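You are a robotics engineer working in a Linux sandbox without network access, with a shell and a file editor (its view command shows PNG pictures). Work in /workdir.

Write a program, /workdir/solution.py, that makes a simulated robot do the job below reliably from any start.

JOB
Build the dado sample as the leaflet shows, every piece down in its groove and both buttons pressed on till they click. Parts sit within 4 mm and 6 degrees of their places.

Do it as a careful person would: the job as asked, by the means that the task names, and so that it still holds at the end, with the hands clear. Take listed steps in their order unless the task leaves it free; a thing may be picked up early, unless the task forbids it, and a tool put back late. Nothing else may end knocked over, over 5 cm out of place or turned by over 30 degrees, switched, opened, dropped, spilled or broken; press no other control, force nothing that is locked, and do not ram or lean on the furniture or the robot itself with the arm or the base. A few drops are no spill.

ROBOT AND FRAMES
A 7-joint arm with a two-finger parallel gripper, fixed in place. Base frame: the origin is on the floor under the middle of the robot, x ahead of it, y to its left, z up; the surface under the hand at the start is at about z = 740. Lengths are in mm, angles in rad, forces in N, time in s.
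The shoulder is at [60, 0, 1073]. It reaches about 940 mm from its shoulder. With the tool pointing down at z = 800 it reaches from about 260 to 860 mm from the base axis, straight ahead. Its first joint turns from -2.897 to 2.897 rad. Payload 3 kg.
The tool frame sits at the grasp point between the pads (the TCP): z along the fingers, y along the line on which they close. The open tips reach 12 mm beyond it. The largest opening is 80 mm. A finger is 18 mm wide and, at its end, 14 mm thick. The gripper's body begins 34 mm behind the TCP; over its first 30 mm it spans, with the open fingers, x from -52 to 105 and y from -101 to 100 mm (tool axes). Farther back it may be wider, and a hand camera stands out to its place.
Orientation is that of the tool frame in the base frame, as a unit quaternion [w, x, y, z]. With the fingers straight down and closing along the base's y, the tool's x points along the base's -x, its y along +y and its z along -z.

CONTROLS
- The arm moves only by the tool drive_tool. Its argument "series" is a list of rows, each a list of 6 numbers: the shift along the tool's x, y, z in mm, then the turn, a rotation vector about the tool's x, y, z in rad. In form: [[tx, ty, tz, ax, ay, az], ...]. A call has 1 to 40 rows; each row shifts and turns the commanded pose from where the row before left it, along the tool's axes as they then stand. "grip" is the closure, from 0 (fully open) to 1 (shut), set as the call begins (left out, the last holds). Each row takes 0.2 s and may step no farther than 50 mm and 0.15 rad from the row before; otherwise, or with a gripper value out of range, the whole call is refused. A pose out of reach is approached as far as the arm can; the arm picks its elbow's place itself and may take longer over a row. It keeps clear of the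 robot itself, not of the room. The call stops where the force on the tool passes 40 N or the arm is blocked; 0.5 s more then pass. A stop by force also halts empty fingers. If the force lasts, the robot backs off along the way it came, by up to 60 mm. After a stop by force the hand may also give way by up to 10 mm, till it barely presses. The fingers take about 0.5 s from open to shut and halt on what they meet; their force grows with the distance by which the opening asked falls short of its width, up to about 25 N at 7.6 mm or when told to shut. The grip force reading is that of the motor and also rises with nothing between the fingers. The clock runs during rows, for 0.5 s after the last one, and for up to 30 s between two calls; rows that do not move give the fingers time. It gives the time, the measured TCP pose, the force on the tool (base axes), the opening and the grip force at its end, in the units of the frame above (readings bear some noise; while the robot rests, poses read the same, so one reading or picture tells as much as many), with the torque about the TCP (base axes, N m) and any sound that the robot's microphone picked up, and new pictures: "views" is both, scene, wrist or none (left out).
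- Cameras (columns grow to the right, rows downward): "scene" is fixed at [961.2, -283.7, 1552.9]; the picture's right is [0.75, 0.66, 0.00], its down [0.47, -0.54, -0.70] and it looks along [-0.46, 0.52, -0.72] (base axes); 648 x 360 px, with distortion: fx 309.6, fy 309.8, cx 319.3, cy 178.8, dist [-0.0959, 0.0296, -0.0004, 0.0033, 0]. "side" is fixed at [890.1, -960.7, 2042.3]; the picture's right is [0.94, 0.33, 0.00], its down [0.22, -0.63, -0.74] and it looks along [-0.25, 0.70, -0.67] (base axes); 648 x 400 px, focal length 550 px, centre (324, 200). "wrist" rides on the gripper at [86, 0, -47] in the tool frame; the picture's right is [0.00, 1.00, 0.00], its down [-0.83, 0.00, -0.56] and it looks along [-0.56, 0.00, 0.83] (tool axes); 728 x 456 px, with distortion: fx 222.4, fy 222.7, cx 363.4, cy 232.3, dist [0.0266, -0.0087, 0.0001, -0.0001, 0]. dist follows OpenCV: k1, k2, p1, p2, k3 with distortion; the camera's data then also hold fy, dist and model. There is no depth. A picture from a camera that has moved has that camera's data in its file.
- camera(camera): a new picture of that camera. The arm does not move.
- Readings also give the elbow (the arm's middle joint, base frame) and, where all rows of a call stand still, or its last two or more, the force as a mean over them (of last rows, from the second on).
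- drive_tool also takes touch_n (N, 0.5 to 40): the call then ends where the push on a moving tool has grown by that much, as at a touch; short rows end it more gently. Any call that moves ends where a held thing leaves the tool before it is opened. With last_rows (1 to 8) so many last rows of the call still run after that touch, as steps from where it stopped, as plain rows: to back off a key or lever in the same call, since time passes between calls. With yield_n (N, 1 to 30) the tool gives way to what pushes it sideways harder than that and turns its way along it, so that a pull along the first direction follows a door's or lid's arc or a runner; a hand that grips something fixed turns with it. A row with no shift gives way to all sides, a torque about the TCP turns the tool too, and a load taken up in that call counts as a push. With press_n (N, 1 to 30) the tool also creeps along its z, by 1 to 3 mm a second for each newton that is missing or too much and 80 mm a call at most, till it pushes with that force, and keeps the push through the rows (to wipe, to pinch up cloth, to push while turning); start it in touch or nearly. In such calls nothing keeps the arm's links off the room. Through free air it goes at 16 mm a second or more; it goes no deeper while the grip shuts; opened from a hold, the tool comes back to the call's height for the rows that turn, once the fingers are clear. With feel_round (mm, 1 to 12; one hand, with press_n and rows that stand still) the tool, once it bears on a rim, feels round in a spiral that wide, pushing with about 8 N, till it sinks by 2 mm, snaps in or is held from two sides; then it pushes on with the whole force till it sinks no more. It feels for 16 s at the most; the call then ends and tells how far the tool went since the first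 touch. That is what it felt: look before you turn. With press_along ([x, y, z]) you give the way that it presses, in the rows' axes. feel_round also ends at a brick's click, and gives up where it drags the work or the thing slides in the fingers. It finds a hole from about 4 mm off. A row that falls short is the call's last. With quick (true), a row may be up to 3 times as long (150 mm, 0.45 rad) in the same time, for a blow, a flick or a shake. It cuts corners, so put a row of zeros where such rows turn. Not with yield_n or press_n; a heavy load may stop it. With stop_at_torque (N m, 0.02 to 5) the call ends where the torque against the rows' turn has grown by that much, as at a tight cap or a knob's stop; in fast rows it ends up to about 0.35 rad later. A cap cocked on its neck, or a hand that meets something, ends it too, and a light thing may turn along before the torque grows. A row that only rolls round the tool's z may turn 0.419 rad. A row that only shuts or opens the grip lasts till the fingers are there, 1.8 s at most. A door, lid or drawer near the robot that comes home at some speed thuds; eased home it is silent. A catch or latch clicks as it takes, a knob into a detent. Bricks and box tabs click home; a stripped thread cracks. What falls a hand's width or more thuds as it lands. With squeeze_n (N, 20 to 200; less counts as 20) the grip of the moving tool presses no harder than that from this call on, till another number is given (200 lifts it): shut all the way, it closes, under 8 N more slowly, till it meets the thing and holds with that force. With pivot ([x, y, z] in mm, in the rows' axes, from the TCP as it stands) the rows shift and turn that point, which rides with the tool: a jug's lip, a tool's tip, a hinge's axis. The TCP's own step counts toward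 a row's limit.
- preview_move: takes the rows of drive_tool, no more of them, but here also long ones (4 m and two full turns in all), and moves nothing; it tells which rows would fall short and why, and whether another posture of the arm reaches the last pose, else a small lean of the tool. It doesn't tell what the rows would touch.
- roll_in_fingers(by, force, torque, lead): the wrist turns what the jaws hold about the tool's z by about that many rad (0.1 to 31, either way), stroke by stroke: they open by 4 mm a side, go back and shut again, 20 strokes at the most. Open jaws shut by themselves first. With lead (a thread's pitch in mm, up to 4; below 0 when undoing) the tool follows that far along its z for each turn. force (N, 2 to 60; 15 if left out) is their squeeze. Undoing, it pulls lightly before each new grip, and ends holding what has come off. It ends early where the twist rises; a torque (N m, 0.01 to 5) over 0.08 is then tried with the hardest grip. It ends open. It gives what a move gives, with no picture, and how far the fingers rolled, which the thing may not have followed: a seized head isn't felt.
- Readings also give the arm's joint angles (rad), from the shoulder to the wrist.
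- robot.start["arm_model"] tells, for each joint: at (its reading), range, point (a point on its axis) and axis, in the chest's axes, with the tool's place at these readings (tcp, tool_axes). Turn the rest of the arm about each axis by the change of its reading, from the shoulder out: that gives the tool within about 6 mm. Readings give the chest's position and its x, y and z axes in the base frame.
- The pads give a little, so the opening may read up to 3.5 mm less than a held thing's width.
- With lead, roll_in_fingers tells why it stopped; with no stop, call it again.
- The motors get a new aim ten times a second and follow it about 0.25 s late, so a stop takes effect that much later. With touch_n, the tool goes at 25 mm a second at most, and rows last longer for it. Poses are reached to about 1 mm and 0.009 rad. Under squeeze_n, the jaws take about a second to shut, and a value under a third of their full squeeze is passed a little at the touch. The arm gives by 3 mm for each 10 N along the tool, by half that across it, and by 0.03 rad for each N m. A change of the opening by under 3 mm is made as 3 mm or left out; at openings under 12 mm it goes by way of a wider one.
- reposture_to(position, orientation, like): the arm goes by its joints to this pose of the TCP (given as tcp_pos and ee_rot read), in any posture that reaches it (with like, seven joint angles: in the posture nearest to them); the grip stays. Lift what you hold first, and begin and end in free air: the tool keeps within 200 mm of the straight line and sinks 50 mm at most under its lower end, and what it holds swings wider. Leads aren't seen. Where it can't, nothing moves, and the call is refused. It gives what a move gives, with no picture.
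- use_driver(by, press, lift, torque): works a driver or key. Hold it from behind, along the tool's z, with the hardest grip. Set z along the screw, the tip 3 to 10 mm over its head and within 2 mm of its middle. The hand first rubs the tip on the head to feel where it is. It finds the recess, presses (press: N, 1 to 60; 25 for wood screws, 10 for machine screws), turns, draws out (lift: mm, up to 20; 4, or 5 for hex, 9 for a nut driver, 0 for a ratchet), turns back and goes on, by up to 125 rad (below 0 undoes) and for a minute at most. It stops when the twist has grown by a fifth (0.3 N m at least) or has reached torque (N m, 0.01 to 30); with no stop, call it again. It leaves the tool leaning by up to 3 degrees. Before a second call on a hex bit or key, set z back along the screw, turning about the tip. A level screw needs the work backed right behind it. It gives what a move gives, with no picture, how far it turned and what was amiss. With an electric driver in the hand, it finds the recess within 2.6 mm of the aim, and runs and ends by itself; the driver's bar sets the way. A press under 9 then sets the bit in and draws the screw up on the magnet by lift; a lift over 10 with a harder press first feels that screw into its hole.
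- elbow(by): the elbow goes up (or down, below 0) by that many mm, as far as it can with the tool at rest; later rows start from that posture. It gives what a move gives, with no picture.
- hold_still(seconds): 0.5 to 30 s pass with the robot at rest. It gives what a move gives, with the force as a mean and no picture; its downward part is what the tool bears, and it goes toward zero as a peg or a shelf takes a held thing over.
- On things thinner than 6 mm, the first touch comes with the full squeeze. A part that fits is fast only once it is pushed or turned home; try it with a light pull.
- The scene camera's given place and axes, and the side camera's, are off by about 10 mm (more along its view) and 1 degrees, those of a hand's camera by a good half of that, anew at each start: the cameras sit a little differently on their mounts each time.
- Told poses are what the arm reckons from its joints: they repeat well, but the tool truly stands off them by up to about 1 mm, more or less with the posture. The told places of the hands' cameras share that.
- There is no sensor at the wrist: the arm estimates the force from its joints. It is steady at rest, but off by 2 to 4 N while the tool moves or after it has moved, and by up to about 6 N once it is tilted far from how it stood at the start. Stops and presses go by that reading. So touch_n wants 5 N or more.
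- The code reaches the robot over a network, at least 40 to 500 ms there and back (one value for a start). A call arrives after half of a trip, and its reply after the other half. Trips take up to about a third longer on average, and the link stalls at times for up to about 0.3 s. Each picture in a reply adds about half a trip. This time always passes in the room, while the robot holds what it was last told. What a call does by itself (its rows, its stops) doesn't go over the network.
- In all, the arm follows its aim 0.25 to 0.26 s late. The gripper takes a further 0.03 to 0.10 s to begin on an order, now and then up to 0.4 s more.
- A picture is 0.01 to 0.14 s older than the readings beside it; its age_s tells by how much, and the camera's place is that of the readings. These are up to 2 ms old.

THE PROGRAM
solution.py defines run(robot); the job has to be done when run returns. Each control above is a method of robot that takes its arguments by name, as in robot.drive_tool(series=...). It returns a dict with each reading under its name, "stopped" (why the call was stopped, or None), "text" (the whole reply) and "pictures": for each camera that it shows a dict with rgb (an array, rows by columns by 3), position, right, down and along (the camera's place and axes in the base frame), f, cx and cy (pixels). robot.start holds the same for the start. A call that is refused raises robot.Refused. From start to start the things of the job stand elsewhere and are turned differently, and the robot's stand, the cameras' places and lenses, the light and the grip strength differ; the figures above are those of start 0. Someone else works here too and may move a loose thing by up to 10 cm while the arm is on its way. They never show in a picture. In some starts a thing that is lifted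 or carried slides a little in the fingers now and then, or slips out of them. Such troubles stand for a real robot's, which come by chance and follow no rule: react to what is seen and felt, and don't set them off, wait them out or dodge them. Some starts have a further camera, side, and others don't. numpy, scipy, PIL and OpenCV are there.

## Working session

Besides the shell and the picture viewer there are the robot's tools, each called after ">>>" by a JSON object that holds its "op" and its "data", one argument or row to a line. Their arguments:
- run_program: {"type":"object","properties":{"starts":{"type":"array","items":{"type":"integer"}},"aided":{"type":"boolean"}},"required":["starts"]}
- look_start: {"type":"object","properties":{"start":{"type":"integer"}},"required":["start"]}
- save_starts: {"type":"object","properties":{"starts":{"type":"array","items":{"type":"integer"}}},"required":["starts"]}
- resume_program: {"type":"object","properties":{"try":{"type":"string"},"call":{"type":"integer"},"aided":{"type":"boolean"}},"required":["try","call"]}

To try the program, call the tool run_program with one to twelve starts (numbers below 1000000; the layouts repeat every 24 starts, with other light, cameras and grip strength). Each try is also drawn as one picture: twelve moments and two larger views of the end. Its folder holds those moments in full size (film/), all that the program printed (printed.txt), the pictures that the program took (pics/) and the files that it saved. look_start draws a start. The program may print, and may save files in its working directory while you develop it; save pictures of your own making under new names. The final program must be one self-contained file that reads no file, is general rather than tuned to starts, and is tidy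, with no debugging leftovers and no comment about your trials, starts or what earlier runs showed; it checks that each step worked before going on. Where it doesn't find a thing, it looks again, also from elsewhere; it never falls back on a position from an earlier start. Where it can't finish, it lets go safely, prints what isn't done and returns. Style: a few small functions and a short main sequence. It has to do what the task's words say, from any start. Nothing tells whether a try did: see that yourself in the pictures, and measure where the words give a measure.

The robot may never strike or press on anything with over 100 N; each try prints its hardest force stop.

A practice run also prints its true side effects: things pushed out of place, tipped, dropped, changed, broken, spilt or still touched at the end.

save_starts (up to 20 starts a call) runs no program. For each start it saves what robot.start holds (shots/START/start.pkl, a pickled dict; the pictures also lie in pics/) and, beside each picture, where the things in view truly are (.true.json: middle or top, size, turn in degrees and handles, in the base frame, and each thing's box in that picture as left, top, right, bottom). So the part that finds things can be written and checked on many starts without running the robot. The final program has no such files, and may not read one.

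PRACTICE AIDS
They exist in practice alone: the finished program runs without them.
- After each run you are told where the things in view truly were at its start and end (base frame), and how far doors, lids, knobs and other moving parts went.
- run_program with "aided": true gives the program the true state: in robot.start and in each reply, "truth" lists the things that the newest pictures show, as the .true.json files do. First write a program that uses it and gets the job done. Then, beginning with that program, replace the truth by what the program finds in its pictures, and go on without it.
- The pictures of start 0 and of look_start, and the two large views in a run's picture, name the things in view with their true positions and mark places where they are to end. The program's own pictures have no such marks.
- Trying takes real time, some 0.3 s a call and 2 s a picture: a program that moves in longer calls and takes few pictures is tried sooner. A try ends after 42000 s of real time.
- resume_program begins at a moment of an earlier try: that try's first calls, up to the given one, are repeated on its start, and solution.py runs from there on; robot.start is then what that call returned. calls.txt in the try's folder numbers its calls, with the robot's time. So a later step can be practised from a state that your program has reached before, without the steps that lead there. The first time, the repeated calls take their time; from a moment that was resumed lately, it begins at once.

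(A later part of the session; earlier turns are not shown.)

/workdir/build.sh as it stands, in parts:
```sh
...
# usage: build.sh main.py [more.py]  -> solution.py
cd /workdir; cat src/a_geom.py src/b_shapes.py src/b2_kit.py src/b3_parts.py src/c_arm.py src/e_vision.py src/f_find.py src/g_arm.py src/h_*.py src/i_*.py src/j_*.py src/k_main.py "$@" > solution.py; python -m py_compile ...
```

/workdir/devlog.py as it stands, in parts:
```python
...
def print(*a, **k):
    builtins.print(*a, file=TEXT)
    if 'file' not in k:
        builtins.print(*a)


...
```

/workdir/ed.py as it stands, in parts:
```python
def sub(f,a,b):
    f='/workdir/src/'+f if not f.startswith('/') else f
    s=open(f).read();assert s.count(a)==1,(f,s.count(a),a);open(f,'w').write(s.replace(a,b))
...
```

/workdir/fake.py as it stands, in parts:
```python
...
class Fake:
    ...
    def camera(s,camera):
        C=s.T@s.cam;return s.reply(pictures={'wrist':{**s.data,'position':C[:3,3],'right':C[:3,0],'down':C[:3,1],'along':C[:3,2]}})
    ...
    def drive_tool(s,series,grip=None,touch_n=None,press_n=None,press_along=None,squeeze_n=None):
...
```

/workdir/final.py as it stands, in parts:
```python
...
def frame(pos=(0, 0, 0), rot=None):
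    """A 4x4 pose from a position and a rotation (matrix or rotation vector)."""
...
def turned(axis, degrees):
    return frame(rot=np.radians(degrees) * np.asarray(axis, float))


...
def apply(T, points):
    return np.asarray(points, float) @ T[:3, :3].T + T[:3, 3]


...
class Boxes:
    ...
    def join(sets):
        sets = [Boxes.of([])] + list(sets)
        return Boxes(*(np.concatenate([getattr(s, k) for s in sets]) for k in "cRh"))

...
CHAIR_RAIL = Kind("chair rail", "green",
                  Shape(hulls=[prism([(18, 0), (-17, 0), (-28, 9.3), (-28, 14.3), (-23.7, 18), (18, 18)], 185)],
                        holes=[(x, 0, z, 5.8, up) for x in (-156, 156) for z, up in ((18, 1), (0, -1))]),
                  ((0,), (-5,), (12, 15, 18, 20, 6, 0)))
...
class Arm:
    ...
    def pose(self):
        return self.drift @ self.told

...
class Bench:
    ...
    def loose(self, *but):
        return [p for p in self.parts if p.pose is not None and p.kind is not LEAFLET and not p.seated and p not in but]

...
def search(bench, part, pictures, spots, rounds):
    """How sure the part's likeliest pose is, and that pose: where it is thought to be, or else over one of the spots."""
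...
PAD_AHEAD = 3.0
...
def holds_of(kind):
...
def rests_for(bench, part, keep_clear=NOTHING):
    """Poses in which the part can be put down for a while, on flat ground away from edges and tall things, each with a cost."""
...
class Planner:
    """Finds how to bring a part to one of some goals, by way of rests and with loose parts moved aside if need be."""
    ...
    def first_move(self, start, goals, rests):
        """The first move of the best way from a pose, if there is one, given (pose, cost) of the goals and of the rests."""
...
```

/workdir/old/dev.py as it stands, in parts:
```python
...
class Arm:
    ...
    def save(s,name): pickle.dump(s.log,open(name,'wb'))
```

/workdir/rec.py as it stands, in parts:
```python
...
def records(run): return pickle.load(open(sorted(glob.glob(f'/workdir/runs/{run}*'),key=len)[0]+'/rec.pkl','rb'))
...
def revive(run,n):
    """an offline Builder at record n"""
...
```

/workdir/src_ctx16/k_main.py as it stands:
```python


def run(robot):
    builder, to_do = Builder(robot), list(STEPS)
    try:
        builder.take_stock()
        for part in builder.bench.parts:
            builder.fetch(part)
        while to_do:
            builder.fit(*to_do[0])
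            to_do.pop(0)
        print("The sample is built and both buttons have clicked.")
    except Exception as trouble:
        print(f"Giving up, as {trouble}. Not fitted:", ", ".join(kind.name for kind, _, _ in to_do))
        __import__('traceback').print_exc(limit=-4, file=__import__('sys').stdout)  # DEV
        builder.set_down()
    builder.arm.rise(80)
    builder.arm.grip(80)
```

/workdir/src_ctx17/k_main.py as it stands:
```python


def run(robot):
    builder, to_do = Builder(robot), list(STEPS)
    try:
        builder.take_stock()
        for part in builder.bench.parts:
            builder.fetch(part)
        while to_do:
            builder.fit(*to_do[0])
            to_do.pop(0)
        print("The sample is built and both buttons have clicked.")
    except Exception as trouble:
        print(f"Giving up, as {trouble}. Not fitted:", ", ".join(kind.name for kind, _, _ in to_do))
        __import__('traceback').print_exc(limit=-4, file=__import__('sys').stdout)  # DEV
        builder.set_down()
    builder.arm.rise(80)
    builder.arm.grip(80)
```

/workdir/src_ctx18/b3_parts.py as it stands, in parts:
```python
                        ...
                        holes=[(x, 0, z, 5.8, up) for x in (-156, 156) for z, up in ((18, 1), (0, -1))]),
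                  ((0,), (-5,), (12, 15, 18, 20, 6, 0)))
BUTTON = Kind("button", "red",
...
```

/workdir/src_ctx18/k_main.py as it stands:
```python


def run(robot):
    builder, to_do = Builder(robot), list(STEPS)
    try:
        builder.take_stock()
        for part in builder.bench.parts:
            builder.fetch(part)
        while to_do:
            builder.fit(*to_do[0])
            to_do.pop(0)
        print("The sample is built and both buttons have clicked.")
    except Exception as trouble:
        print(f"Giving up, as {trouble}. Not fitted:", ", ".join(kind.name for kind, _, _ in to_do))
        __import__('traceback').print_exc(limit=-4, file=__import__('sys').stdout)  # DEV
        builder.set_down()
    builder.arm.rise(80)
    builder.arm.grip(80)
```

```bash
cd /workdir && awk '$4=="camera"{printf "%s@%d ",$1,$2}' runs/047_start100/calls.txt | tr ' ' '\n' | tail -45 | tr '\n' ' '; cat > t108.py <<'E'
import sys
from PIL import Image,ImageDraw
ns=sys.argv[1:];M=Image.new('RGB',(5*364,(len(ns)+4)//5*228))
for i,n in enumerate(ns):
    im=Image.open(f'runs/047_start100/pics/{n}_wrist.png').convert('RGB').resize((364,228));ImageDraw.Draw(im).text((4,4),n,fill='red');M.paste(im,(i%5*364,i//5*228))
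M.save('v/z.png')
E
python t108.py 983 995 999 1006 1011 1016 1022 1027 1032 1039 1053 1058 1064 1070 1075 1080 1090 1097 1102 1107 1111 1115 1121 1127 1132
```

```text
891@1395 896@1401 900@1405 906@1412 911@1418 916@1423 923@1436 935@1451 939@1455 945@1462 950@1468 955@1473 961@1484 966@1490 971@1495 978@1506 992@1523 997@1529 1002@1534 1008@1546 1013@1553 1018@1558 1028@1572 1035@1581 1040@1586 1045@1591 1049@1601 1053@1605 1059@1612 1064@1617 1069@1623 1075@1632 1085@1646 1100@1667 1108@1677 1114@1684 1119@1689 1124@1694 1130@1704 1140@1718 1169@1759 1174@1764 1179@1770 1183@1776 1195@1793 
```

View /workdir/v/z.png

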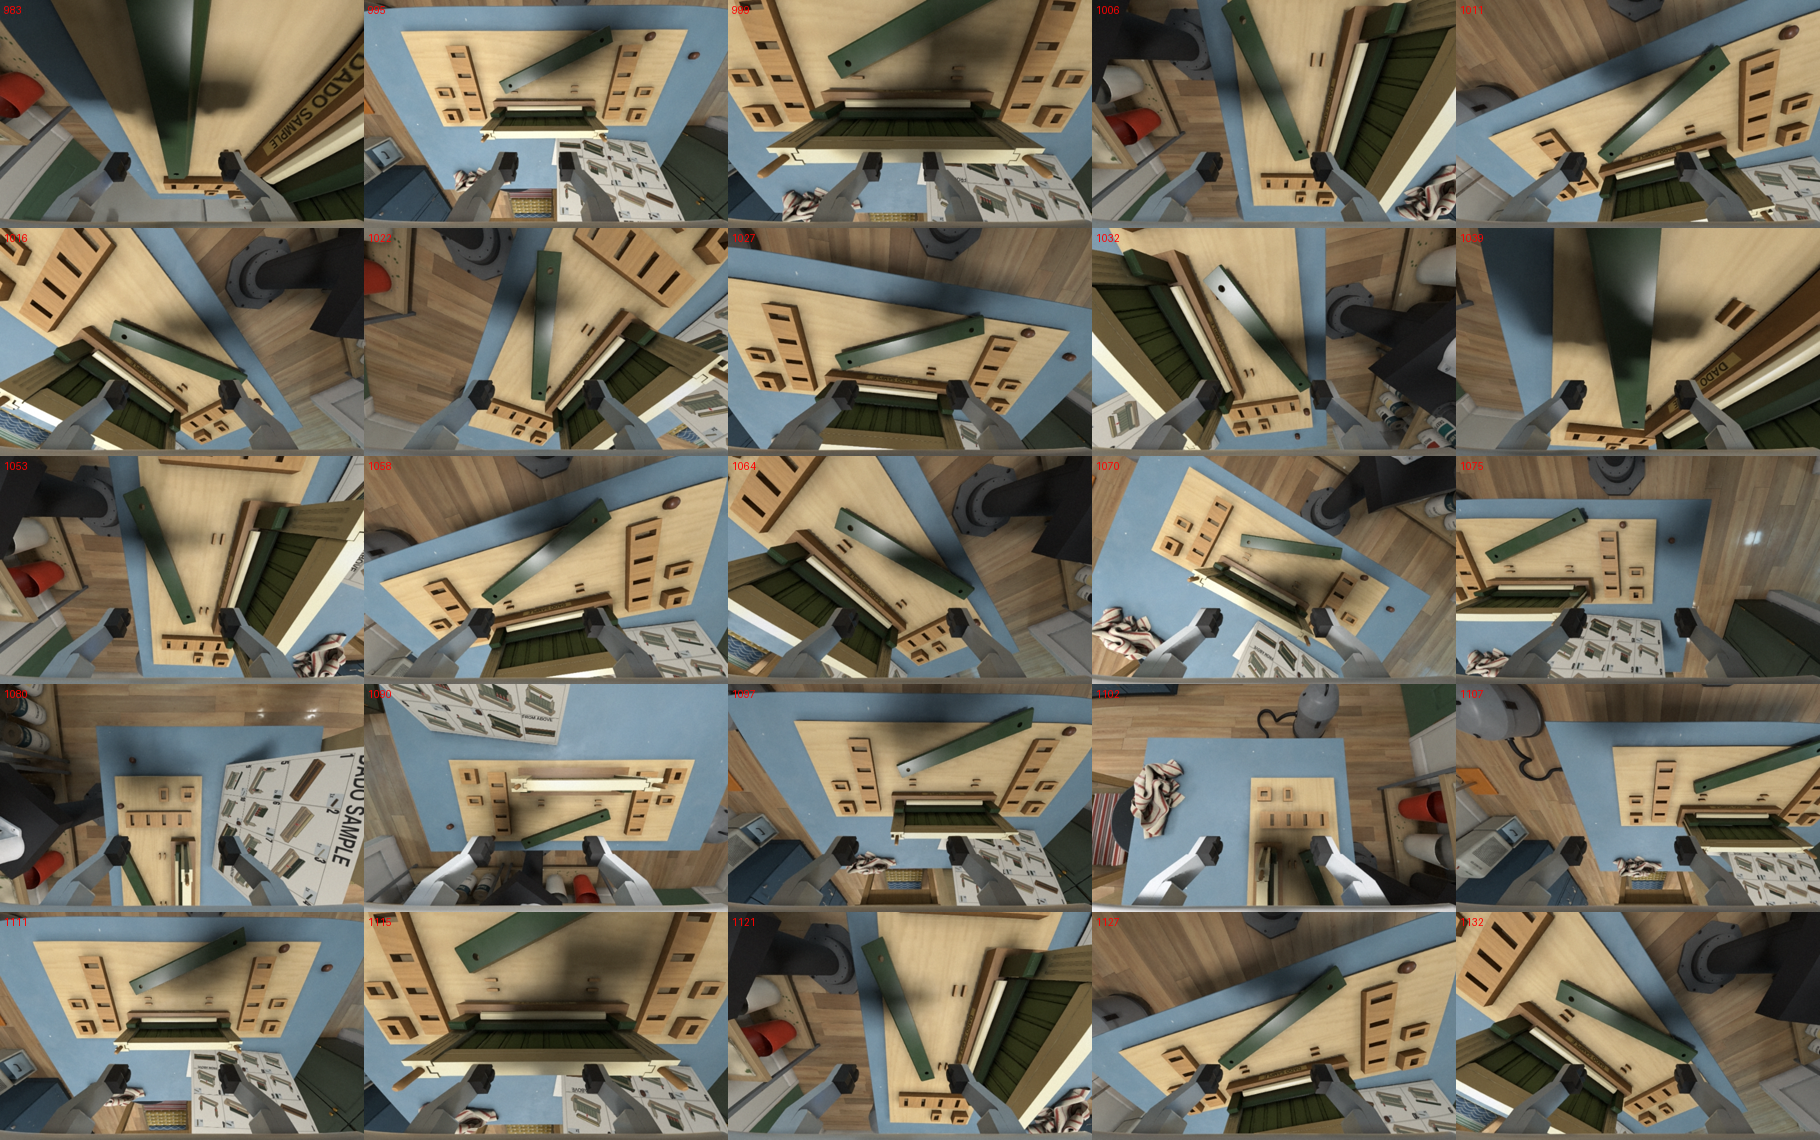

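```bash
cd /workdir && sed -n 921,936p runs/047_start100/calls.txt; sed -n 976,993p runs/047_start100/calls.txt; grep -h -i -E "passed|limit" runs/03[89]_start*/calls.log runs/04[034]_start*/calls.log | grep -v touch_n | cut -c1-260 | head -20
```

```text
921 1435.0 s reposture_to
922 1436.0 s drive_tool
923 1436.1 s camera
924 1437.1 s drive_tool
925 1438.5 s drive_tool
926 1441.0 s drive_tool
927 1442.0 s drive_tool
928 1443.5 s drive_tool
929 1444.5 s drive_tool
930 1445.5 s drive_tool
931 1447.1 s reposture_to
932 1449.1 s reposture_to
933 1450.7 s reposture_to
934 1451.7 s drive_tool
935 1451.8 s camera
936 1453.3 s drive_tool
976 1504.9 s reposture_to
977 1505.9 s drive_tool
978 1506.0 s camera
979 1507.3 s drive_tool
980 1508.6 s drive_tool
981 1509.8 s drive_tool
982 1512.4 s drive_tool
983 1513.9 s drive_tool
984 1515.0 s drive_tool
985 1516.9 s drive_tool
986 1517.9 s drive_tool
987 1519.2 s drive_tool
988 1520.4 s drive_tool
989 1521.4 s drive_tool
990 1522.6 s reposture_to
991 1523.5 s drive_tool
992 1523.6 s camera
993 1525.1 s drive_tool
759 1195.4 drive 1 [-0.  0. -0.] {'grip': 1.0} q -0.18 0.46 0.43 2.54 1.05 -0.04 0.00 at [495.1, 60.0, 763.8] F [1.5, 1.0, -1.0] w 46.6 stopped in row 1: the force on the tool passed its limit at 52 N (the 
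313 530.8 drive 6 [  0.5  -0.5 120.1] {} q 0.44 0.29 0.01 2.15 -0.00 0.69 1.23 at [574.1, 249.0, 907.4] F [0.4, 0.7, 3.5] w 40.7 stopped in row 6: the force on the tool passed its limit at 50 N (the 
620 912.7 drive 6 [-109.7    1.5   50.9] {} q 0.55 0.48 0.13 2.11 1.23 1.23 0.61 at [369.8, 453.8, 882.9] F [1.1, -0.5, -1.2] w 79.9 stopped in row 6: the force on the tool passed its limit at 47 N (the 
653 951.3 drive 6 [-109.7   -0.1   50.2] {} q 0.53 0.48 0.15 2.11 1.22 1.22 0.61 at [370.4, 452.5, 883.5] F [1.5, -0.9, 0.1] w 79.9 stopped in row 6: the force on the tool passed its limit at 47 N (the 
726 1049.3 drive 6 [-109.1    1.5   50.5] {} q 0.53 0.49 0.14 2.10 1.22 1.23 0.63 at [371.1, 452.8, 881.6] F [2.3, 0.8, -0.2] w 79.9 stopped in row 6: the force on the tool passed its limit at 52 N (the 
759 1087.1 drive 6 [-109.5    1.8   50.4] {} q 0.53 0.48 0.15 2.11 1.22 1.22 0.62 at [370.8, 453.0, 882.2] F [1.3, -0.3, -2.0] w 79.9 stopped in row 6: the force on the tool passed its limit at 47 N (the 
791 1125.2 drive 6 [-109.8    1.7   50.3] {} q 0.52 0.49 0.14 2.10 1.22 1.24 0.64 at [372.0, 452.3, 882.2] F [1.4, -1.3, -0.6] w 79.9 stopped in row 6: the force on the tool passed its limit at 55 N (the 
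863 1222.2 drive 6 [-109.8    0.9   49.5] {} q 0.54 0.48 0.14 2.12 1.23 1.23 0.61 at [369.3, 452.8, 883.1] F [1.1, 0.5, -0.7] w 79.9 stopped in row 6: the force on the tool passed its limit at 51 N (the 
```

```bash
cd /workdir; cat > solution.py <<'E'
def run(robot):
    print(robot.start["text"][:700])
    robot.camera(camera="wrist")
    r = robot.drive_tool(series=[[0] * 6], grip=1.0, squeeze_n=60)
    print(r["text"][:900])
    robot.camera(camera="wrist")
E
```

```text
(no output)
```

>>> {"op": "resume_program", "data": {
  "try": "047_start100",
  "call": 926
}}

```text
start 100: the program ran to its end; ended at 1443 s after 3 calls; force stops 1, the hardest at 47 N; side effects: dado chair rail is still touched; picture: runs/048_start100/film.png
truly, at the start (base frame, mm): beadboard middle [357.0, 449.0, 813.0], turned -45.0 degrees; beadboard middle [400.0, 491.0, 813.0], turned -45.0 degrees; beadboard middle [442.0, 534.0, 813.0], turned -45.0 degrees; beadboard middle [484.0, 576.0, 813.0], turned -45.0 degrees; fluted post middle [250.0, 737.0, 758.0], turned -47.0 degrees; plinth block middle [310.0, 507.0, 783.0], turned 56.0 degrees; beadboard middle [732.0, 74.0, 813.0], turned -45.0 degrees; beadboard middle [774.0, 117.0, 813.0], turned -45.0 degrees; beadboard middle [817.0, 159.0, 813.0], turned -45.0 degrees; beadboard middle [859.0, 202.0, 813.0], turned -45.0 degrees; fluted post middle [753.0, 207.0, 841.0], turned 82.0 degrees; plinth block middle [725.0, 144.0, 783.0], turned 13.0 degrees; skirting board middle [621.0, 338.0, 776.0], turned -45.0 degrees; shoe moulding middle [590.0, 307.0, 761.0], turned -45.0 degrees; grooved top rail middle [556.0, 273.0, 766.0], turned -45.0 degrees; chair rail middle [514.0, 231.0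, 761.0], turned -45.0 degrees
truly, at the end (base frame, mm): beadboard middle [648.0, 442.0, 831.0], turned -45.0 degrees; beadboard middle [622.0, 467.0, 831.0], turned -45.0 degrees; beadboard middle [749.0, 340.0, 831.0], turned -45.0 degrees; beadboard middle [597.0, 492.0, 831.0], turned -45.0 degrees; fluted post middle [796.0, 293.0, 849.0], turned -45.0 degrees; plinth block middle [557.0, 494.0, 803.0], turned -45.0 degrees; beadboard middle [724.0, 365.0, 831.0], turned -45.0 degrees; beadboard middle [699.0, 391.0, 831.0], turned -45.0 degrees; beadboard middle [776.0, 314.0, 831.0], turned -45.0 degrees; beadboard middle [673.0, 416.0, 831.0], turned -45.0 degrees; fluted post middle [576.0, 513.0, 849.0], turned -45.0 degrees; plinth block middle [777.0, 274.0, 803.0], turned 135.0 degrees; skirting board middle [674.0, 392.0, 796.0], turned -45.0 degrees; shoe moulding middle [662.0, 380.0, 786.0], turned -45.0 degrees; grooved top rail middle [686.0, 403.0, 896.0], turned -45.0 degrees; chair rail middle [566.0, 264.0, 763.0], turned -45.0 degrees
t: 1441.0
tcp_pos: [562.5, 260.2, 772.6]
ee_rot: [0.08, 0.376, 0.923, -0.03]
ft_force: [-1.6, -0.2, 2.4]
moment: [0.24, -0.1, 0.02]
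gripper_width: 66.0
gripper_force: 0.1
joint angles: [0.583, 0.572, -0.096, 2.159, -0.305, 0.374, 1.56]
elbow: [264.9, 125.9, 1294.0]
joints allow a turn about the tool's z of: [1.396, -5.76]
chest position: [0.0, -0.2, 1073.0]
chest axes: [[1.0, 0.0, 0.0], [0.0, 1.0, 0.0], [0.0, 0.0, 1.0]]
t: 1442.4
tcp_pos: [563.2, 261.1, 780.5]
ee_rot: [0.087, 0.378, 0.921, -0.025]
ft_force: [-3.2, -0.1, 7.0]
mean force: [-3.13, -1.17, 5.78]
moment: [0.13, -0.29, 0.08]
gripper_width: 36.6
gripper_force: 39.3
joint angles: [0.593, 0.555, -0.106, 2.168, -0.312, 0.368, 1.573]
elbow: [260.8, 125.0, 1297.9]
joints allow a turn about the tool's z of: [1.396, -5.76]
chest position: [-0.1, -0.2, 1073.0]
chest axes: [[1.0, 0.0, 0.0001], [0.0, 1.0, 0.0], [-0.0001, 0.0, 1.0]]
stops so far: 1, the hardest at 47 N
stopped in row 1: the force on the tool passed its limit at 47 N (the readings are from after the stop); the commanded pose is now the measured one
```

```bash
cd /workdir && cp final_v1.py solution.py; ls runs/048_start100/pics | tail; python - <<'E'
from PIL import Image
import glob
fs=sorted(glob.glob('runs/048_start100/pics/*wrist.png'),key=lambda f:int(f.split('/')[-1].split('_')[0]))[-2:]
ims=[Image.open(f).convert('RGB') for f in fs]+[Image.open(f'runs/047_start100/pics/{n}_wrist.png').convert('RGB') for n in (971,983)]
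M=Image.new('RGB',(1456,912))
for i,im in enumerate(ims): M.paste(im,(i%2*728,i//2*456))
M.save('v/z.png');print(fs)
E
```

```text
988_wrist.json
988_wrist.png
990_wrist.json
990_wrist.png
['runs/048_start100/pics/988_wrist.png', 'runs/048_start100/pics/990_wrist.png']
```

View /workdir/v/z.png

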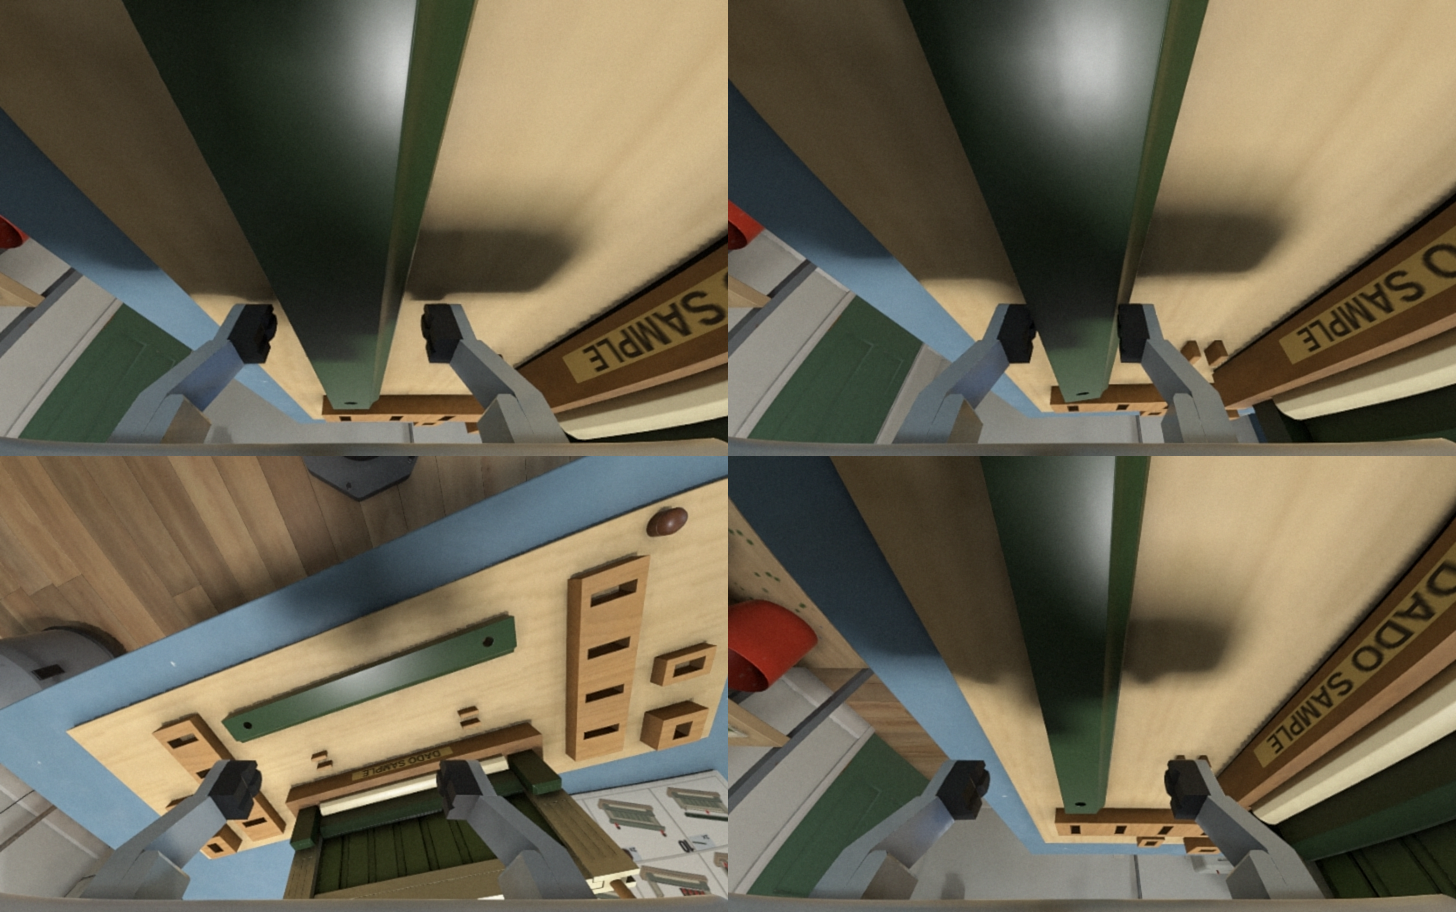

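```bash
cd /workdir && export OMP_NUM_THREADS=1; cat > t109.py <<'E'
from rec import *
B,part,p=revive('044_start79',[n for n,r in enumerate(records('044_start79')) if r['tag']=='after' and r['parts'][r['part']][0]=='top rail'][-1])
b=B.bench;part.seated=True;rail=next(q for q in b.parts if q.kind is CHAIR_RAIL)
home=b.base@frame((0,0,158));rng=np.random.default_rng(0)
poses=[b.kit@frame((rng.uniform(-30,30),rng.uniform(-235,-160),9))@turned(Z,rng.uniform(-8,8)+180*(k%2))@turned(X,180)@frame(-CHAIR_RAIL.shape.middle) for k in range(6)]
for zs in ((12,15,18,20,6,0),(12,15,18,20,6,3.5)):
    CHAIR_RAIL.spots=((0,),(-5,),zs);holds_of.cache_clear()
    for T in poses:
        rail.pose=T;out=[];t=time.time()
        for _ in range(4):
            m=Planner(B.arm.joints,b,rail,b.loose(rail),28).first_move(rail.pose,[(home,0)],rests_for(b,rail))
            if not m: out.append('none');break
            pad=apply(m.hold.tool,PAD_AHEAD*Z);out.append('pad %s w%.0f lean %.0f/%.0f'%(pad.round(1),m.hold.width,*(np.degrees(np.arccos(-(P@m.hold.tool)[2,2])) for P in (rail.pose@m.like,m.place))))
            if m.last: break
            rail.pose=m.place
        print(zs[-1],' -> '.join(out),'%.0fs'%(time.time()-t))
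E
python t109.py; grep -h "plan chair" runs/03[89]_start*/log.txt runs/04[034]_start*/log.txt | sed -E 's/.* at (\[[^]]*\]) (w[0-9]+).*/\1 \2/' | cut -c1-40 | grep '^\[' | sort | uniq -c | sort -rn | head -12; grep -n -B4 -A3 "missed the chair" runs/038_start38/log.txt | cut -c1-150
```

```text
0 pad [ 0. -5.  0.] w46 lean 35/55 -> pad [ 0. -5. 12.] w46 lean 63/27 1s
0 pad [ 0. -5.  0.] w46 lean 35/55 -> pad [ 0. -5. 12.] w46 lean 63/27 1s
0 pad [ 0. -5.  0.] w46 lean 35/55 -> pad [ 0. -5. 12.] w46 lean 63/27 1s
0 pad [ 0. -5.  0.] w46 lean 35/55 -> pad [ 0. -5. 12.] w46 lean 63/27 1s
0 pad [ 0. -5.  0.] w46 lean 35/55 -> pad [ 0. -5. 12.] w46 lean 63/27 1s
0 pad [ 0. -5.  0.] w46 lean 35/55 -> pad [ 0. -5. 12.] w46 lean 63/27 1s
3.5 pad [ 0.  -5.   3.5] w46 lean 27/63 -> pad [ 0. -5. 12.] w46 lean 63/27 1s
3.5 pad [ 0.  -5.   3.5] w46 lean 10/80 -> pad [ 0. -5. 12.] w46 lean 63/27 1s
3.5 pad [ 0.  -5.   3.5] w46 lean 27/63 -> pad [ 0. -5. 12.] w46 lean 63/27 1s
3.5 pad [ 0.  -5.   3.5] w46 lean 10/80 -> pad [ 0. -5. 12.] w46 lean 63/27 1s
3.5 pad [ 0.  -5.   3.5] w46 lean 27/63 -> pad [ 0. -5. 12.] w46 lean 63/27 1s
3.5 pad [ 0.  -5.   3.5] w46 lean 10/80 -> pad [ 0. -5. 12.] w46 lean 63/27 1s
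     41 [-0. -5. 15.] w46
      8 [-0. -5. 18.] w46
      4 [-1. -5. 21.] w46
      3 [ 0. -5. 15.] w46
      2 [ 0. -5. 18.] w46
      1 [-1. -5. 18.] w46
```

```bash
cd /workdir && cat fake.py; grep "== 21" o2.txt
```

```text
# offline smoke test: the real control code on an ideal arm with oracle vision.  python fake.py DROP_RATE seed ...
import lib,t8,t48,traceback,builtins
from lib import *
G=lib.__dict__;exec(open('src/k_main.py').read(),G)
class Refused(Exception): pass
class Fake:
    Refused=Refused
    def __init__(s,layout,rng,rate):
        _,s.K,s.w=t8.world(layout);s.rng,s.rate,s.events=rng,rate,[]
        if sum(p.kind is BUTTON for p in s.w.parts)<2: s.w.parts.append(Part(BUTTON,s.K@frame((-480,-200,-12))))
        st=survey(layout)[0];s.J=Kinematics(st);s.q=np.array(st['joint angles']);s.T=s.J.chain(s.q)[0];s.cam=inv(tcp(st))@camera_pose(st['pictures']['wrist'])
        s.data,s.open,s.held,s.n,s.hit,s.moves=st['pictures']['wrist'],80,None,0,set(),int(rng.random()<3*rate);s.start={**st,**s.camera('wrist')}
    def reply(s,stopped=None,**k):
        s.n+=1;x,y,z,w=Rotation.from_matrix(s.T[:3,:3]).as_quat()
        return {'tcp_pos':s.T[:3,3].copy(),'ee_rot':[w,x,y,z],'gripper_width':s.open,'gripper_force':0,'ft_force':[0,0,0],'joint angles':s.q.copy(),'stopped':stopped,'t':s.n,**k}
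    def camera(s,camera):
        C=s.T@s.cam;return s.reply(pictures={'wrist':{**s.data,'position':C[:3,3],'right':C[:3,0],'down':C[:3,1],'along':C[:3,2]}})
    def put(s,q,T):
        s.q,s.T=q,T
        if s.held: s.held.pose=T@s.g
    def touching(s):
        hand=Boxes.join([hand_boxes(round(s.open)).at(s.T),s.J.links(s.q)])
        if hand.gap(s.w.boxes(s.held),1)<-2.6: return [p for p in s.w.parts if p is not s.held and hand.gap(p.boxes,1)<-2.6] or ['fixed']
        return []
    def slips(s):
        if not s.held or s.rng.random()>s.rate/2: return
        p=s.held;T=t48.dropped(s.w,p,s.rng,p.middle)
        if T is None: return
        p.pose,s.held,s.open=T,None,0;s.events.append('DROP %s %s up %s'%(p.kind.name[:5],apply(inv(s.K),p.middle).round(),T[2,:3].round(1)));return 'the held thing left the tool'
    def reposture_to(s,position,orientation,like):
        w,x,y,z=orientation;T=frame(position,Rotation.from_quat([x,y,z,w]).as_matrix())
        for q in stepped(s.q,np.array(like),.1):
            s.put(q,s.J.chain(q)[0])
            for p in s.touching(): s.note(p,'in travel')
        s.put(np.array(like),T)
        if s.moves and not s.held and s.rng.random()<.03:
            p=min((p for p in s.w.loose() if p.kind is not BEADBOARD and p.middle[2]<860),key=lambda p:np.linalg.norm(p.middle-T[:3,3]),default=None)
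            new=p and t48.moved(s.w,p,s.rng,p.middle)
            if new is not None: s.moves=0;p.pose=new;s.events.append('MOVE %s %s'%(p.kind.name[:5],apply(inv(s.K),p.middle).round()))
        return s.reply(s.slips())
    def note(s,p,how):
        if (p,how) not in s.hit: s.hit.add((p,how));s.events.append('HIT %s %s'%(p if p=='fixed' else p.kind.name[:5],how))
    def drive_tool(s,series,grip=None,touch_n=None,press_n=None,press_along=None,squeeze_n=None):
        assert 1<=len(series)<=40 and all(np.linalg.norm(r[:3])<=50 and np.linalg.norm(r[3:])<=.15 for r in series)
        if grip is not None:
            want=80*(1-grip)
            if s.held and want>s.open:
                p,s.held=s.held,None;at=apply(inv(s.K),p.pose[:3,3])
                p.seated=any(k is p.kind and np.linalg.norm((at-f)[:2])<4 and abs(at[2]-f[2])<9 for k,f,_ in STEPS) or p.kind is BEADBOARD and abs(at[1])<4 and abs(at[0])<130
                if p.seated: p.pose=min((s.K@frame(f)@l for k,f,_ in STEPS if k is p.kind for l in k.alike),key=lambda T:sum(apart(T,p.pose)))
                elif p.kind is not BUTTON: p.pose=levelled(p.kind,p.pose,s.w.boxes(p))
            if not s.held:
                s.open=want
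                for p in s.w.parts:
                    if want==0 and p.boxes.gap(Boxes.of([(-9,9,-2,2,-6,10)]).at(s.T))<0:
                        s.held,s.g,p.seated=p,inv(s.T)@p.pose,False;s.open=p.kind.shape.size[np.abs(s.g[1,:3]).argmax()]-1
        T0=s.T
        for row in series:
            T=s.T@frame(row[:3],np.array(row[3:]));q=s.J.solve(T,s.q)
            if q is None: q=s.J.solve(T,s.q,10)
            if q is None: q=s.J.posture(T)
            if q is None:
                s.events.append('SHORT')
                if os.environ.get('V'): sys.stdout.write('SHORT q %s at %s row %s reach %s\n'%(s.q.round(2),s.T[:3,3].round(),np.round(row,2),s.J.within_reach(T)))
                return s.reply()
            old=s.q,s.T;s.put(q,T)
            if touch_n and s.held and row[2]!=0 and T[2,3]<old[1][2,3]:
                at=apply(inv(s.K),s.held.pose[:3,3]);seat=[f[2] for k,f,_ in STEPS if k is s.held.kind and np.linalg.norm((at-f)[:2])<5]
                if (at[2]<seat[0] if seat else s.held.boxes.gap(s.w.boxes(s.held),1)<-1): s.put(*old);return s.reply('touch')
            if touch_n==12 or press_n: continue
            hits=s.touching()
            if touch_n and touch_n>=15 and hits: s.put(*old);return s.reply('touch',heard='snap')
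            if touch_n and hits: s.put(*old);return s.reply('touch')
            for p in hits: s.note(p,'in rows')
        if touch_n==12 or press_n:
            hand=s.held.kind.shape.bulk.at(T0@s.g) if s.held else hand_boxes(round(s.open)).at(T0);d=(s.T-T0)[:3,3]*(1,1,0)
            p=min(s.w.loose(s.held),key=lambda p:hand.at(frame(14*unit(d))).gap(p.boxes))
            p.pose=levelled(p.kind,shifted(p.pose,d-max(0,hand.gap(p.boxes))*unit(d)),s.w.boxes(p));s.events.append(('rake ' if s.held else 'shove ')+p.kind.name[:5])
        return s.reply()
def play(seed,rate):
    rng=np.random.default_rng(seed);F=Fake(seed%24,rng,rate);W=F.w;t0=time.time()
    def visible(t,pics):
        pts=np.r_[t.middle[None],.8*apply(t.pose,t.kind.shape.corners)[::max(1,len(t.kind.shape.corners)//8)]+.2*t.middle]
        return any((p.project(pts)[1]&~Boxes.join([W.boxes(t),p.blockers]).hides(p.pose[:3,3],pts)).mean()>.3 for p in pics)
    def free(bench,part):
        return [t for t in W.parts if t.kind is part.kind and not any(o is not part and o.kind is t.kind and o.pose is not None and np.linalg.norm(o.middle-t.middle)<8 for o in bench.parts)]
    def near(kind,pose,mm):
        t=min((t for t in W.parts if t.kind is kind),key=lambda t:np.linalg.norm(t.middle-apply(pose,kind.shape.middle)))
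        return min((t.pose@l for l in kind.alike),key=lambda T:apart(T,pose)[1]) if kind.same(t.pose,pose,mm,12) else None
    def search(bench,part,pictures,spots,rounds):
        Bench.last=bench
        c=[t for t in free(bench,part) if (t.kind is LEAFLET or visible(t,pictures)) and (len(spots) and np.linalg.norm((spots-t.middle)[:,:2],axis=1).min()<15 or part.pose is not None and np.linalg.norm(part.middle-t.middle)<20)]
        if not c: return np.float64(.8),frame(spots[0]) if len(spots) else part.pose
        t=min(c,key=lambda t:0 if part.pose is None else np.linalg.norm(t.middle-part.middle))
        return np.float64(1.7 if rng.random()<.03 else 2.5),t.pose.copy()
    def fitted(bench,part,pose,pictures,reaches):
        T=near(part.kind,pose,10);return (np.float64(.1),pose) if T is None else (np.float64(.6),T)
    def shown(shape,pose,pictures,hiders):
        return np.float64(.05 if near(next(k for k in t8.KINDS.values() if k.shape is shape),pose,3) is None else .6)
    def LOG(b,tag,pic,part,*words):
        if os.environ.get('V') and tag not in('held','peck','down','grip','after','hover','stock'): builtins.print(tag,part and part.kind.name,*words)
    G.update(search=search,fitted=fitted,shown=shown,judged=lambda b,p,pose,c:(lambda m,T:(4*m,T))(*fitted(b,p,pose,0,0)),Clues=lambda *a:None,align=lambda *a:np.eye(4),LOG=LOG,
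             in_hand=lambda b,p,pic,sl:(np.float64(.5),near(p.kind,p.pose,10) if near(p.kind,p.pose,10) is not None else p.pose),spot_board=lambda p:(F.K,1),calibrate=lambda p,k:(np.eye(4),F.K,.5),
             register=lambda *a:(.5,np.eye(4),np.eye(4)),print=lambda *a:F.events.append(' '.join(map(str,a)).replace('Trying again: ','~')))
    exec(open('devlog.py').read().split('def plan_words')[1].split('def snapshot')[0].join(['def plan_words','']),G);Bench.note=''
    try: G['run'](F)
    except Exception: F.events.append('CRASH '+traceback.format_exc()[-700:])
    if 'Giving' in F.events[-1]+''.join(F.events[-3:]): b=Bench.last;pickle.dump((seed%24,[(p.kind.name,p.pose,p.seated) for p in b.parts]),open(f'cache/fail{seed}.pkl','wb'))
    ev=[e if e not in F.events[max(0,k-2):k] else "+" for k,e in enumerate(F.events)];F.events=[e.split('. Not fitted')[0] for e in ev]
    print('==',seed,'seated',sum(p.seated for p in W.parts),'calls',F.n,'%.0fs'%(time.time()-t0),'|'.join(F.events).replace('The sample is built and both buttons have clicked.','OK').replace('~the held thing left the tool','~'),flush=True)
if __name__=='__main__':
    for a in sys.argv[2:]: play(int(a),float(sys.argv[1]))
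== 21 seated 14 calls 1282 123s DROP post [ 337. -158.   30.] up [-1.   0.  -0.1]|~|DROP post [ 143. -137.   40.] up [1.  0.2 0.1]|+|DROP plint [-130. -209.   22.] up [-0.2  0.9  0.3]|+|DROP plint [-331. -244.    8.] up [-0. -1.  0.]|+|DROP top r [ 2. 39. 44.] up [-0.  0.  1.]|+|~there is no way to take the top rail|+|+|+|+|+|+|+|Giving up, as the top rail can't be fitted
```

```bash
cd /workdir; cat > solution.py <<'E'
def run(robot):
    robot.drive_tool(series=[[0, 0, 1.75, 0, 0, 0]] * 2 + [[0] * 6], touch_n=6)
    for rows, options in (([[0] * 6], dict(grip=1.0, squeeze_n=60)), ([[0, 0, -10, 0, 0, 0]] * 4 + [[0] * 6], {})):
        r = robot.drive_tool(series=rows, **options)
        print(r["tcp_pos"], r["ft_force"], r["gripper_width"], r["stopped"])
E
```

```text
(no output)
```

>>> {"op": "resume_program", "data": {
  "try": "047_start100",
  "call": 926
}}

```text
start 100: the program ran to its end; ended at 1445 s after 3 calls; force stops 0; side effects: dado chair rail is still touched; picture: runs/049_start100/film.png
truly, at the start (base frame, mm): beadboard middle [357.0, 449.0, 813.0], turned -45.0 degrees; beadboard middle [400.0, 491.0, 813.0], turned -45.0 degrees; beadboard middle [442.0, 534.0, 813.0], turned -45.0 degrees; beadboard middle [484.0, 576.0, 813.0], turned -45.0 degrees; fluted post middle [250.0, 737.0, 758.0], turned -47.0 degrees; plinth block middle [310.0, 507.0, 783.0], turned 56.0 degrees; beadboard middle [732.0, 74.0, 813.0], turned -45.0 degrees; beadboard middle [774.0, 117.0, 813.0], turned -45.0 degrees; beadboard middle [817.0, 159.0, 813.0], turned -45.0 degrees; beadboard middle [859.0, 202.0, 813.0], turned -45.0 degrees; fluted post middle [753.0, 207.0, 841.0], turned 82.0 degrees; plinth block middle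 [725.0, 144.0, 783.0], turned 13.0 degrees; skirting board middle [621.0, 338.0, 776.0], turned -45.0 degrees; shoe moulding middle [590.0, 307.0, 761.0], turned -45.0 degrees; grooved top rail middle [556.0, 273.0, 766.0], turned -45.0 degrees; chair rail middle [514.0, 231.0, 761.0], turned -45.0 degrees
truly, at the end (base frame, mm): beadboard middle [648.0, 442.0, 831.0], turned -45.0 degrees; beadboard middle [622.0, 467.0, 831.0], turned -45.0 degrees; beadboard middle [749.0, 340.0, 831.0], turned -45.0 degrees; beadboard middle [597.0, 492.0, 831.0], turned -45.0 degrees; fluted post middle [796.0, 293.0, 849.0], turned -45.0 degrees; plinth block middle [557.0, 494.0, 803.0], turned -45.0 degrees; beadboard middle [724.0, 365.0, 831.0], turned -45.0 degrees; beadboard middle [699.0, 391.0, 831.0], turned -45.0 degrees; beadboard middle [776.0, 314.0, 831.0], turned -45.0 degrees; beadboard middle [673.0, 416.0, 831.0], turned -45.0 degrees; fluted post middle [576.0, 513.0, 849.0], turned -45.0 degrees; plinth block middle [777.0, 274.0, 803.0], turned 135.0 degrees; skirting board middle [674.0, 392.0, 796.0], turned -45.0 degrees; shoe moulding middle [662.0, 380.0, 786.0], turned -45.0 degrees; grooved top rail middle [686.0, 403.0, 896.0], turned -45.0 degrees; chair rail middle [558.0, 265.0, 800.0], turned -44.0 degrees
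[562.9, 259.6, 769.8] [-1.9, -0.9, 2.8] 45.3 None
[557.9, 264.4, 809.1] [-1.7, 0.2, -1.6] 45.3 None
```

```bash
cd /workdir && export OMP_NUM_THREADS=1; cp final_v1.py solution.py; python - <<'E'
from ed import sub
sub('b3_parts.py',"(12, 15, 18, 20, 6, 0))","(12, 15, 18, 20, 6, 3.5))")
E
python fake.py 0.03 $(seq 100 135) > o1.txt 2>&1 & python fake.py 0.03 $(seq 136 171) > o2.txt 2>&1; wait
```

```text
Still running in the background as job /tmp/bash_jobs.1000/2f65baf68420 (pid 23258).
```

```bash
cd /workdir; cat o1.txt o2.txt | grep -c "^=="; cat o1.txt o2.txt | grep -o DROP | wc -l; cat o1.txt o2.txt | grep "^==" | grep -E -v "seated 18.*OK" | cut -c1-420; echo; cat o1.txt o2.txt | grep -E "HIT|CRASH" | grep "seated 18" | cut -c1-260
```

```text
72
57
== 128 seated 3 calls 566 64s DROP post [295.  17.  34.] up [-0.1  1.   0.1]|~|SHORT|~there is no way to take the post|+|+|+|+|+|+|+|Giving up, as the post can't be fitted|SHORT
== 135 seated 7 calls 792 59s DROP beadb [-75.  57.  28.] up [ 0.1  0.9 -0.4]|~|~there is no way to take the beadboard|+|+|+|+|+|+|+|Giving up, as the beadboard can't be fitted
== 139 seated 6 calls 987 61s DROP post [215.   1.  30.] up [-0.5  0.9  0.1]|~|DROP beadb [-83.  69.  36.] up [-0.  1.  0.]|+|DROP beadb [-99.  79.  18.] up [-0.3 -0.9  0.3]|+|~there is no way to take the beadboard|+|+|+|+|+|+|Giving up, as the beadboard can't be fitted
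== 143 seated 9 calls 744 154s DROP beadb [32. 27. 36.] up [0. 1. 0.]|~|~there is no way to take the beadboard|+|+|+|+|+|+|+|Giving up, as the beadboard can't be fitted
== 145 seated 13 calls 895 44s DROP butto [  81. -115.   11.] up [ 1. -0.  0.]|~|DROP beadb [-141.   67.    6.] up [ 0.2 -1.  -0. ]|+|~there is no way to take the beadboard|+|+|+|+|+|+|+|Giving up, as the beadboard can't be fitted
== 166 seated 2 calls 470 32s DROP post [-38.  75.  21.] up [-1.   0.3 -0.1]|~|~there is no way to take the post|+|+|+|+|+|+|+|Giving up, as the post can't be fitted
== 167 seated 14 calls 1089 88s DROP beadb [ 129. -194.   34.] up [-0. -1. -0.]|~|HIT beadb in rows|~the fingers have missed the beadboard|~there is no way to take the top rail|+|+|+|+|+|+|+|+|Giving up, as the top rail can't be fitted

== 123 seated 18 calls 932 49s DROP beadb [-45.  97.   4.] up [ 0.4 -0.9 -0. ]|~|shove beadb|HIT post in rows|OK
```

```bash
cd /workdir && python - <<'E'
import glob,re
n=0;rows=[]
for f in sorted(glob.glob('runs/03[0289]_start*/log.txt')+glob.glob('runs/04[034]_start*/log.txt')):
    L=open(f).read().split('\n')
    for i,l in enumerate(L):
        if l.startswith('Trying') and re.search("left the|come up",l):
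            n+=1;kind=next((x.split('grip ')[1][:5] for x in L[i::-1] if ' grip ' in x),'?')
            m=[re.search(r'@\((-?\d+),(-?\d+),(-?\d+)\) tilt (\d+)',x) for x in L[i+1:i+5] if 'locate '+kind in x]
            if m and m[0]: rows.append((f.split('/')[1].replace('_start','_'),kind,*map(int,m[0].groups()),'up' if 'come up' in l else 'way'))
print(n,len(rows),sum(r[-1]=='way' for r in rows))
for r in rows:
    if abs(r[2])<230 and r[3]>-75: print(r)
E
```

```text
94 94 50
('032_46', 'post ', 209, 120, 3, 90, 'way')
('040_52', 'plint', -84, -71, 28, 53, 'way')
('043_67', 'butto', 129, 108, -3, 0, 'way')
```

```bash
cd /workdir && python mkfinal.py && cp final.py solution.py && cp final.py final_v2.py && python -m py_compile solution.py && diff final_v1.py solution.py; rm -rf src_ctx18b; cp -r src src_ctx18b
```

```text
long in_hand 28
long fit 28
attrs only stored set() | lines 1969 widest 145 over 130: 28
319c319
<                   ((0,), (-5,), (12, 15, 18, 20, 6, 0)))
---
>                   ((0,), (-5,), (12, 15, 18, 20, 6, 3.5)))
```

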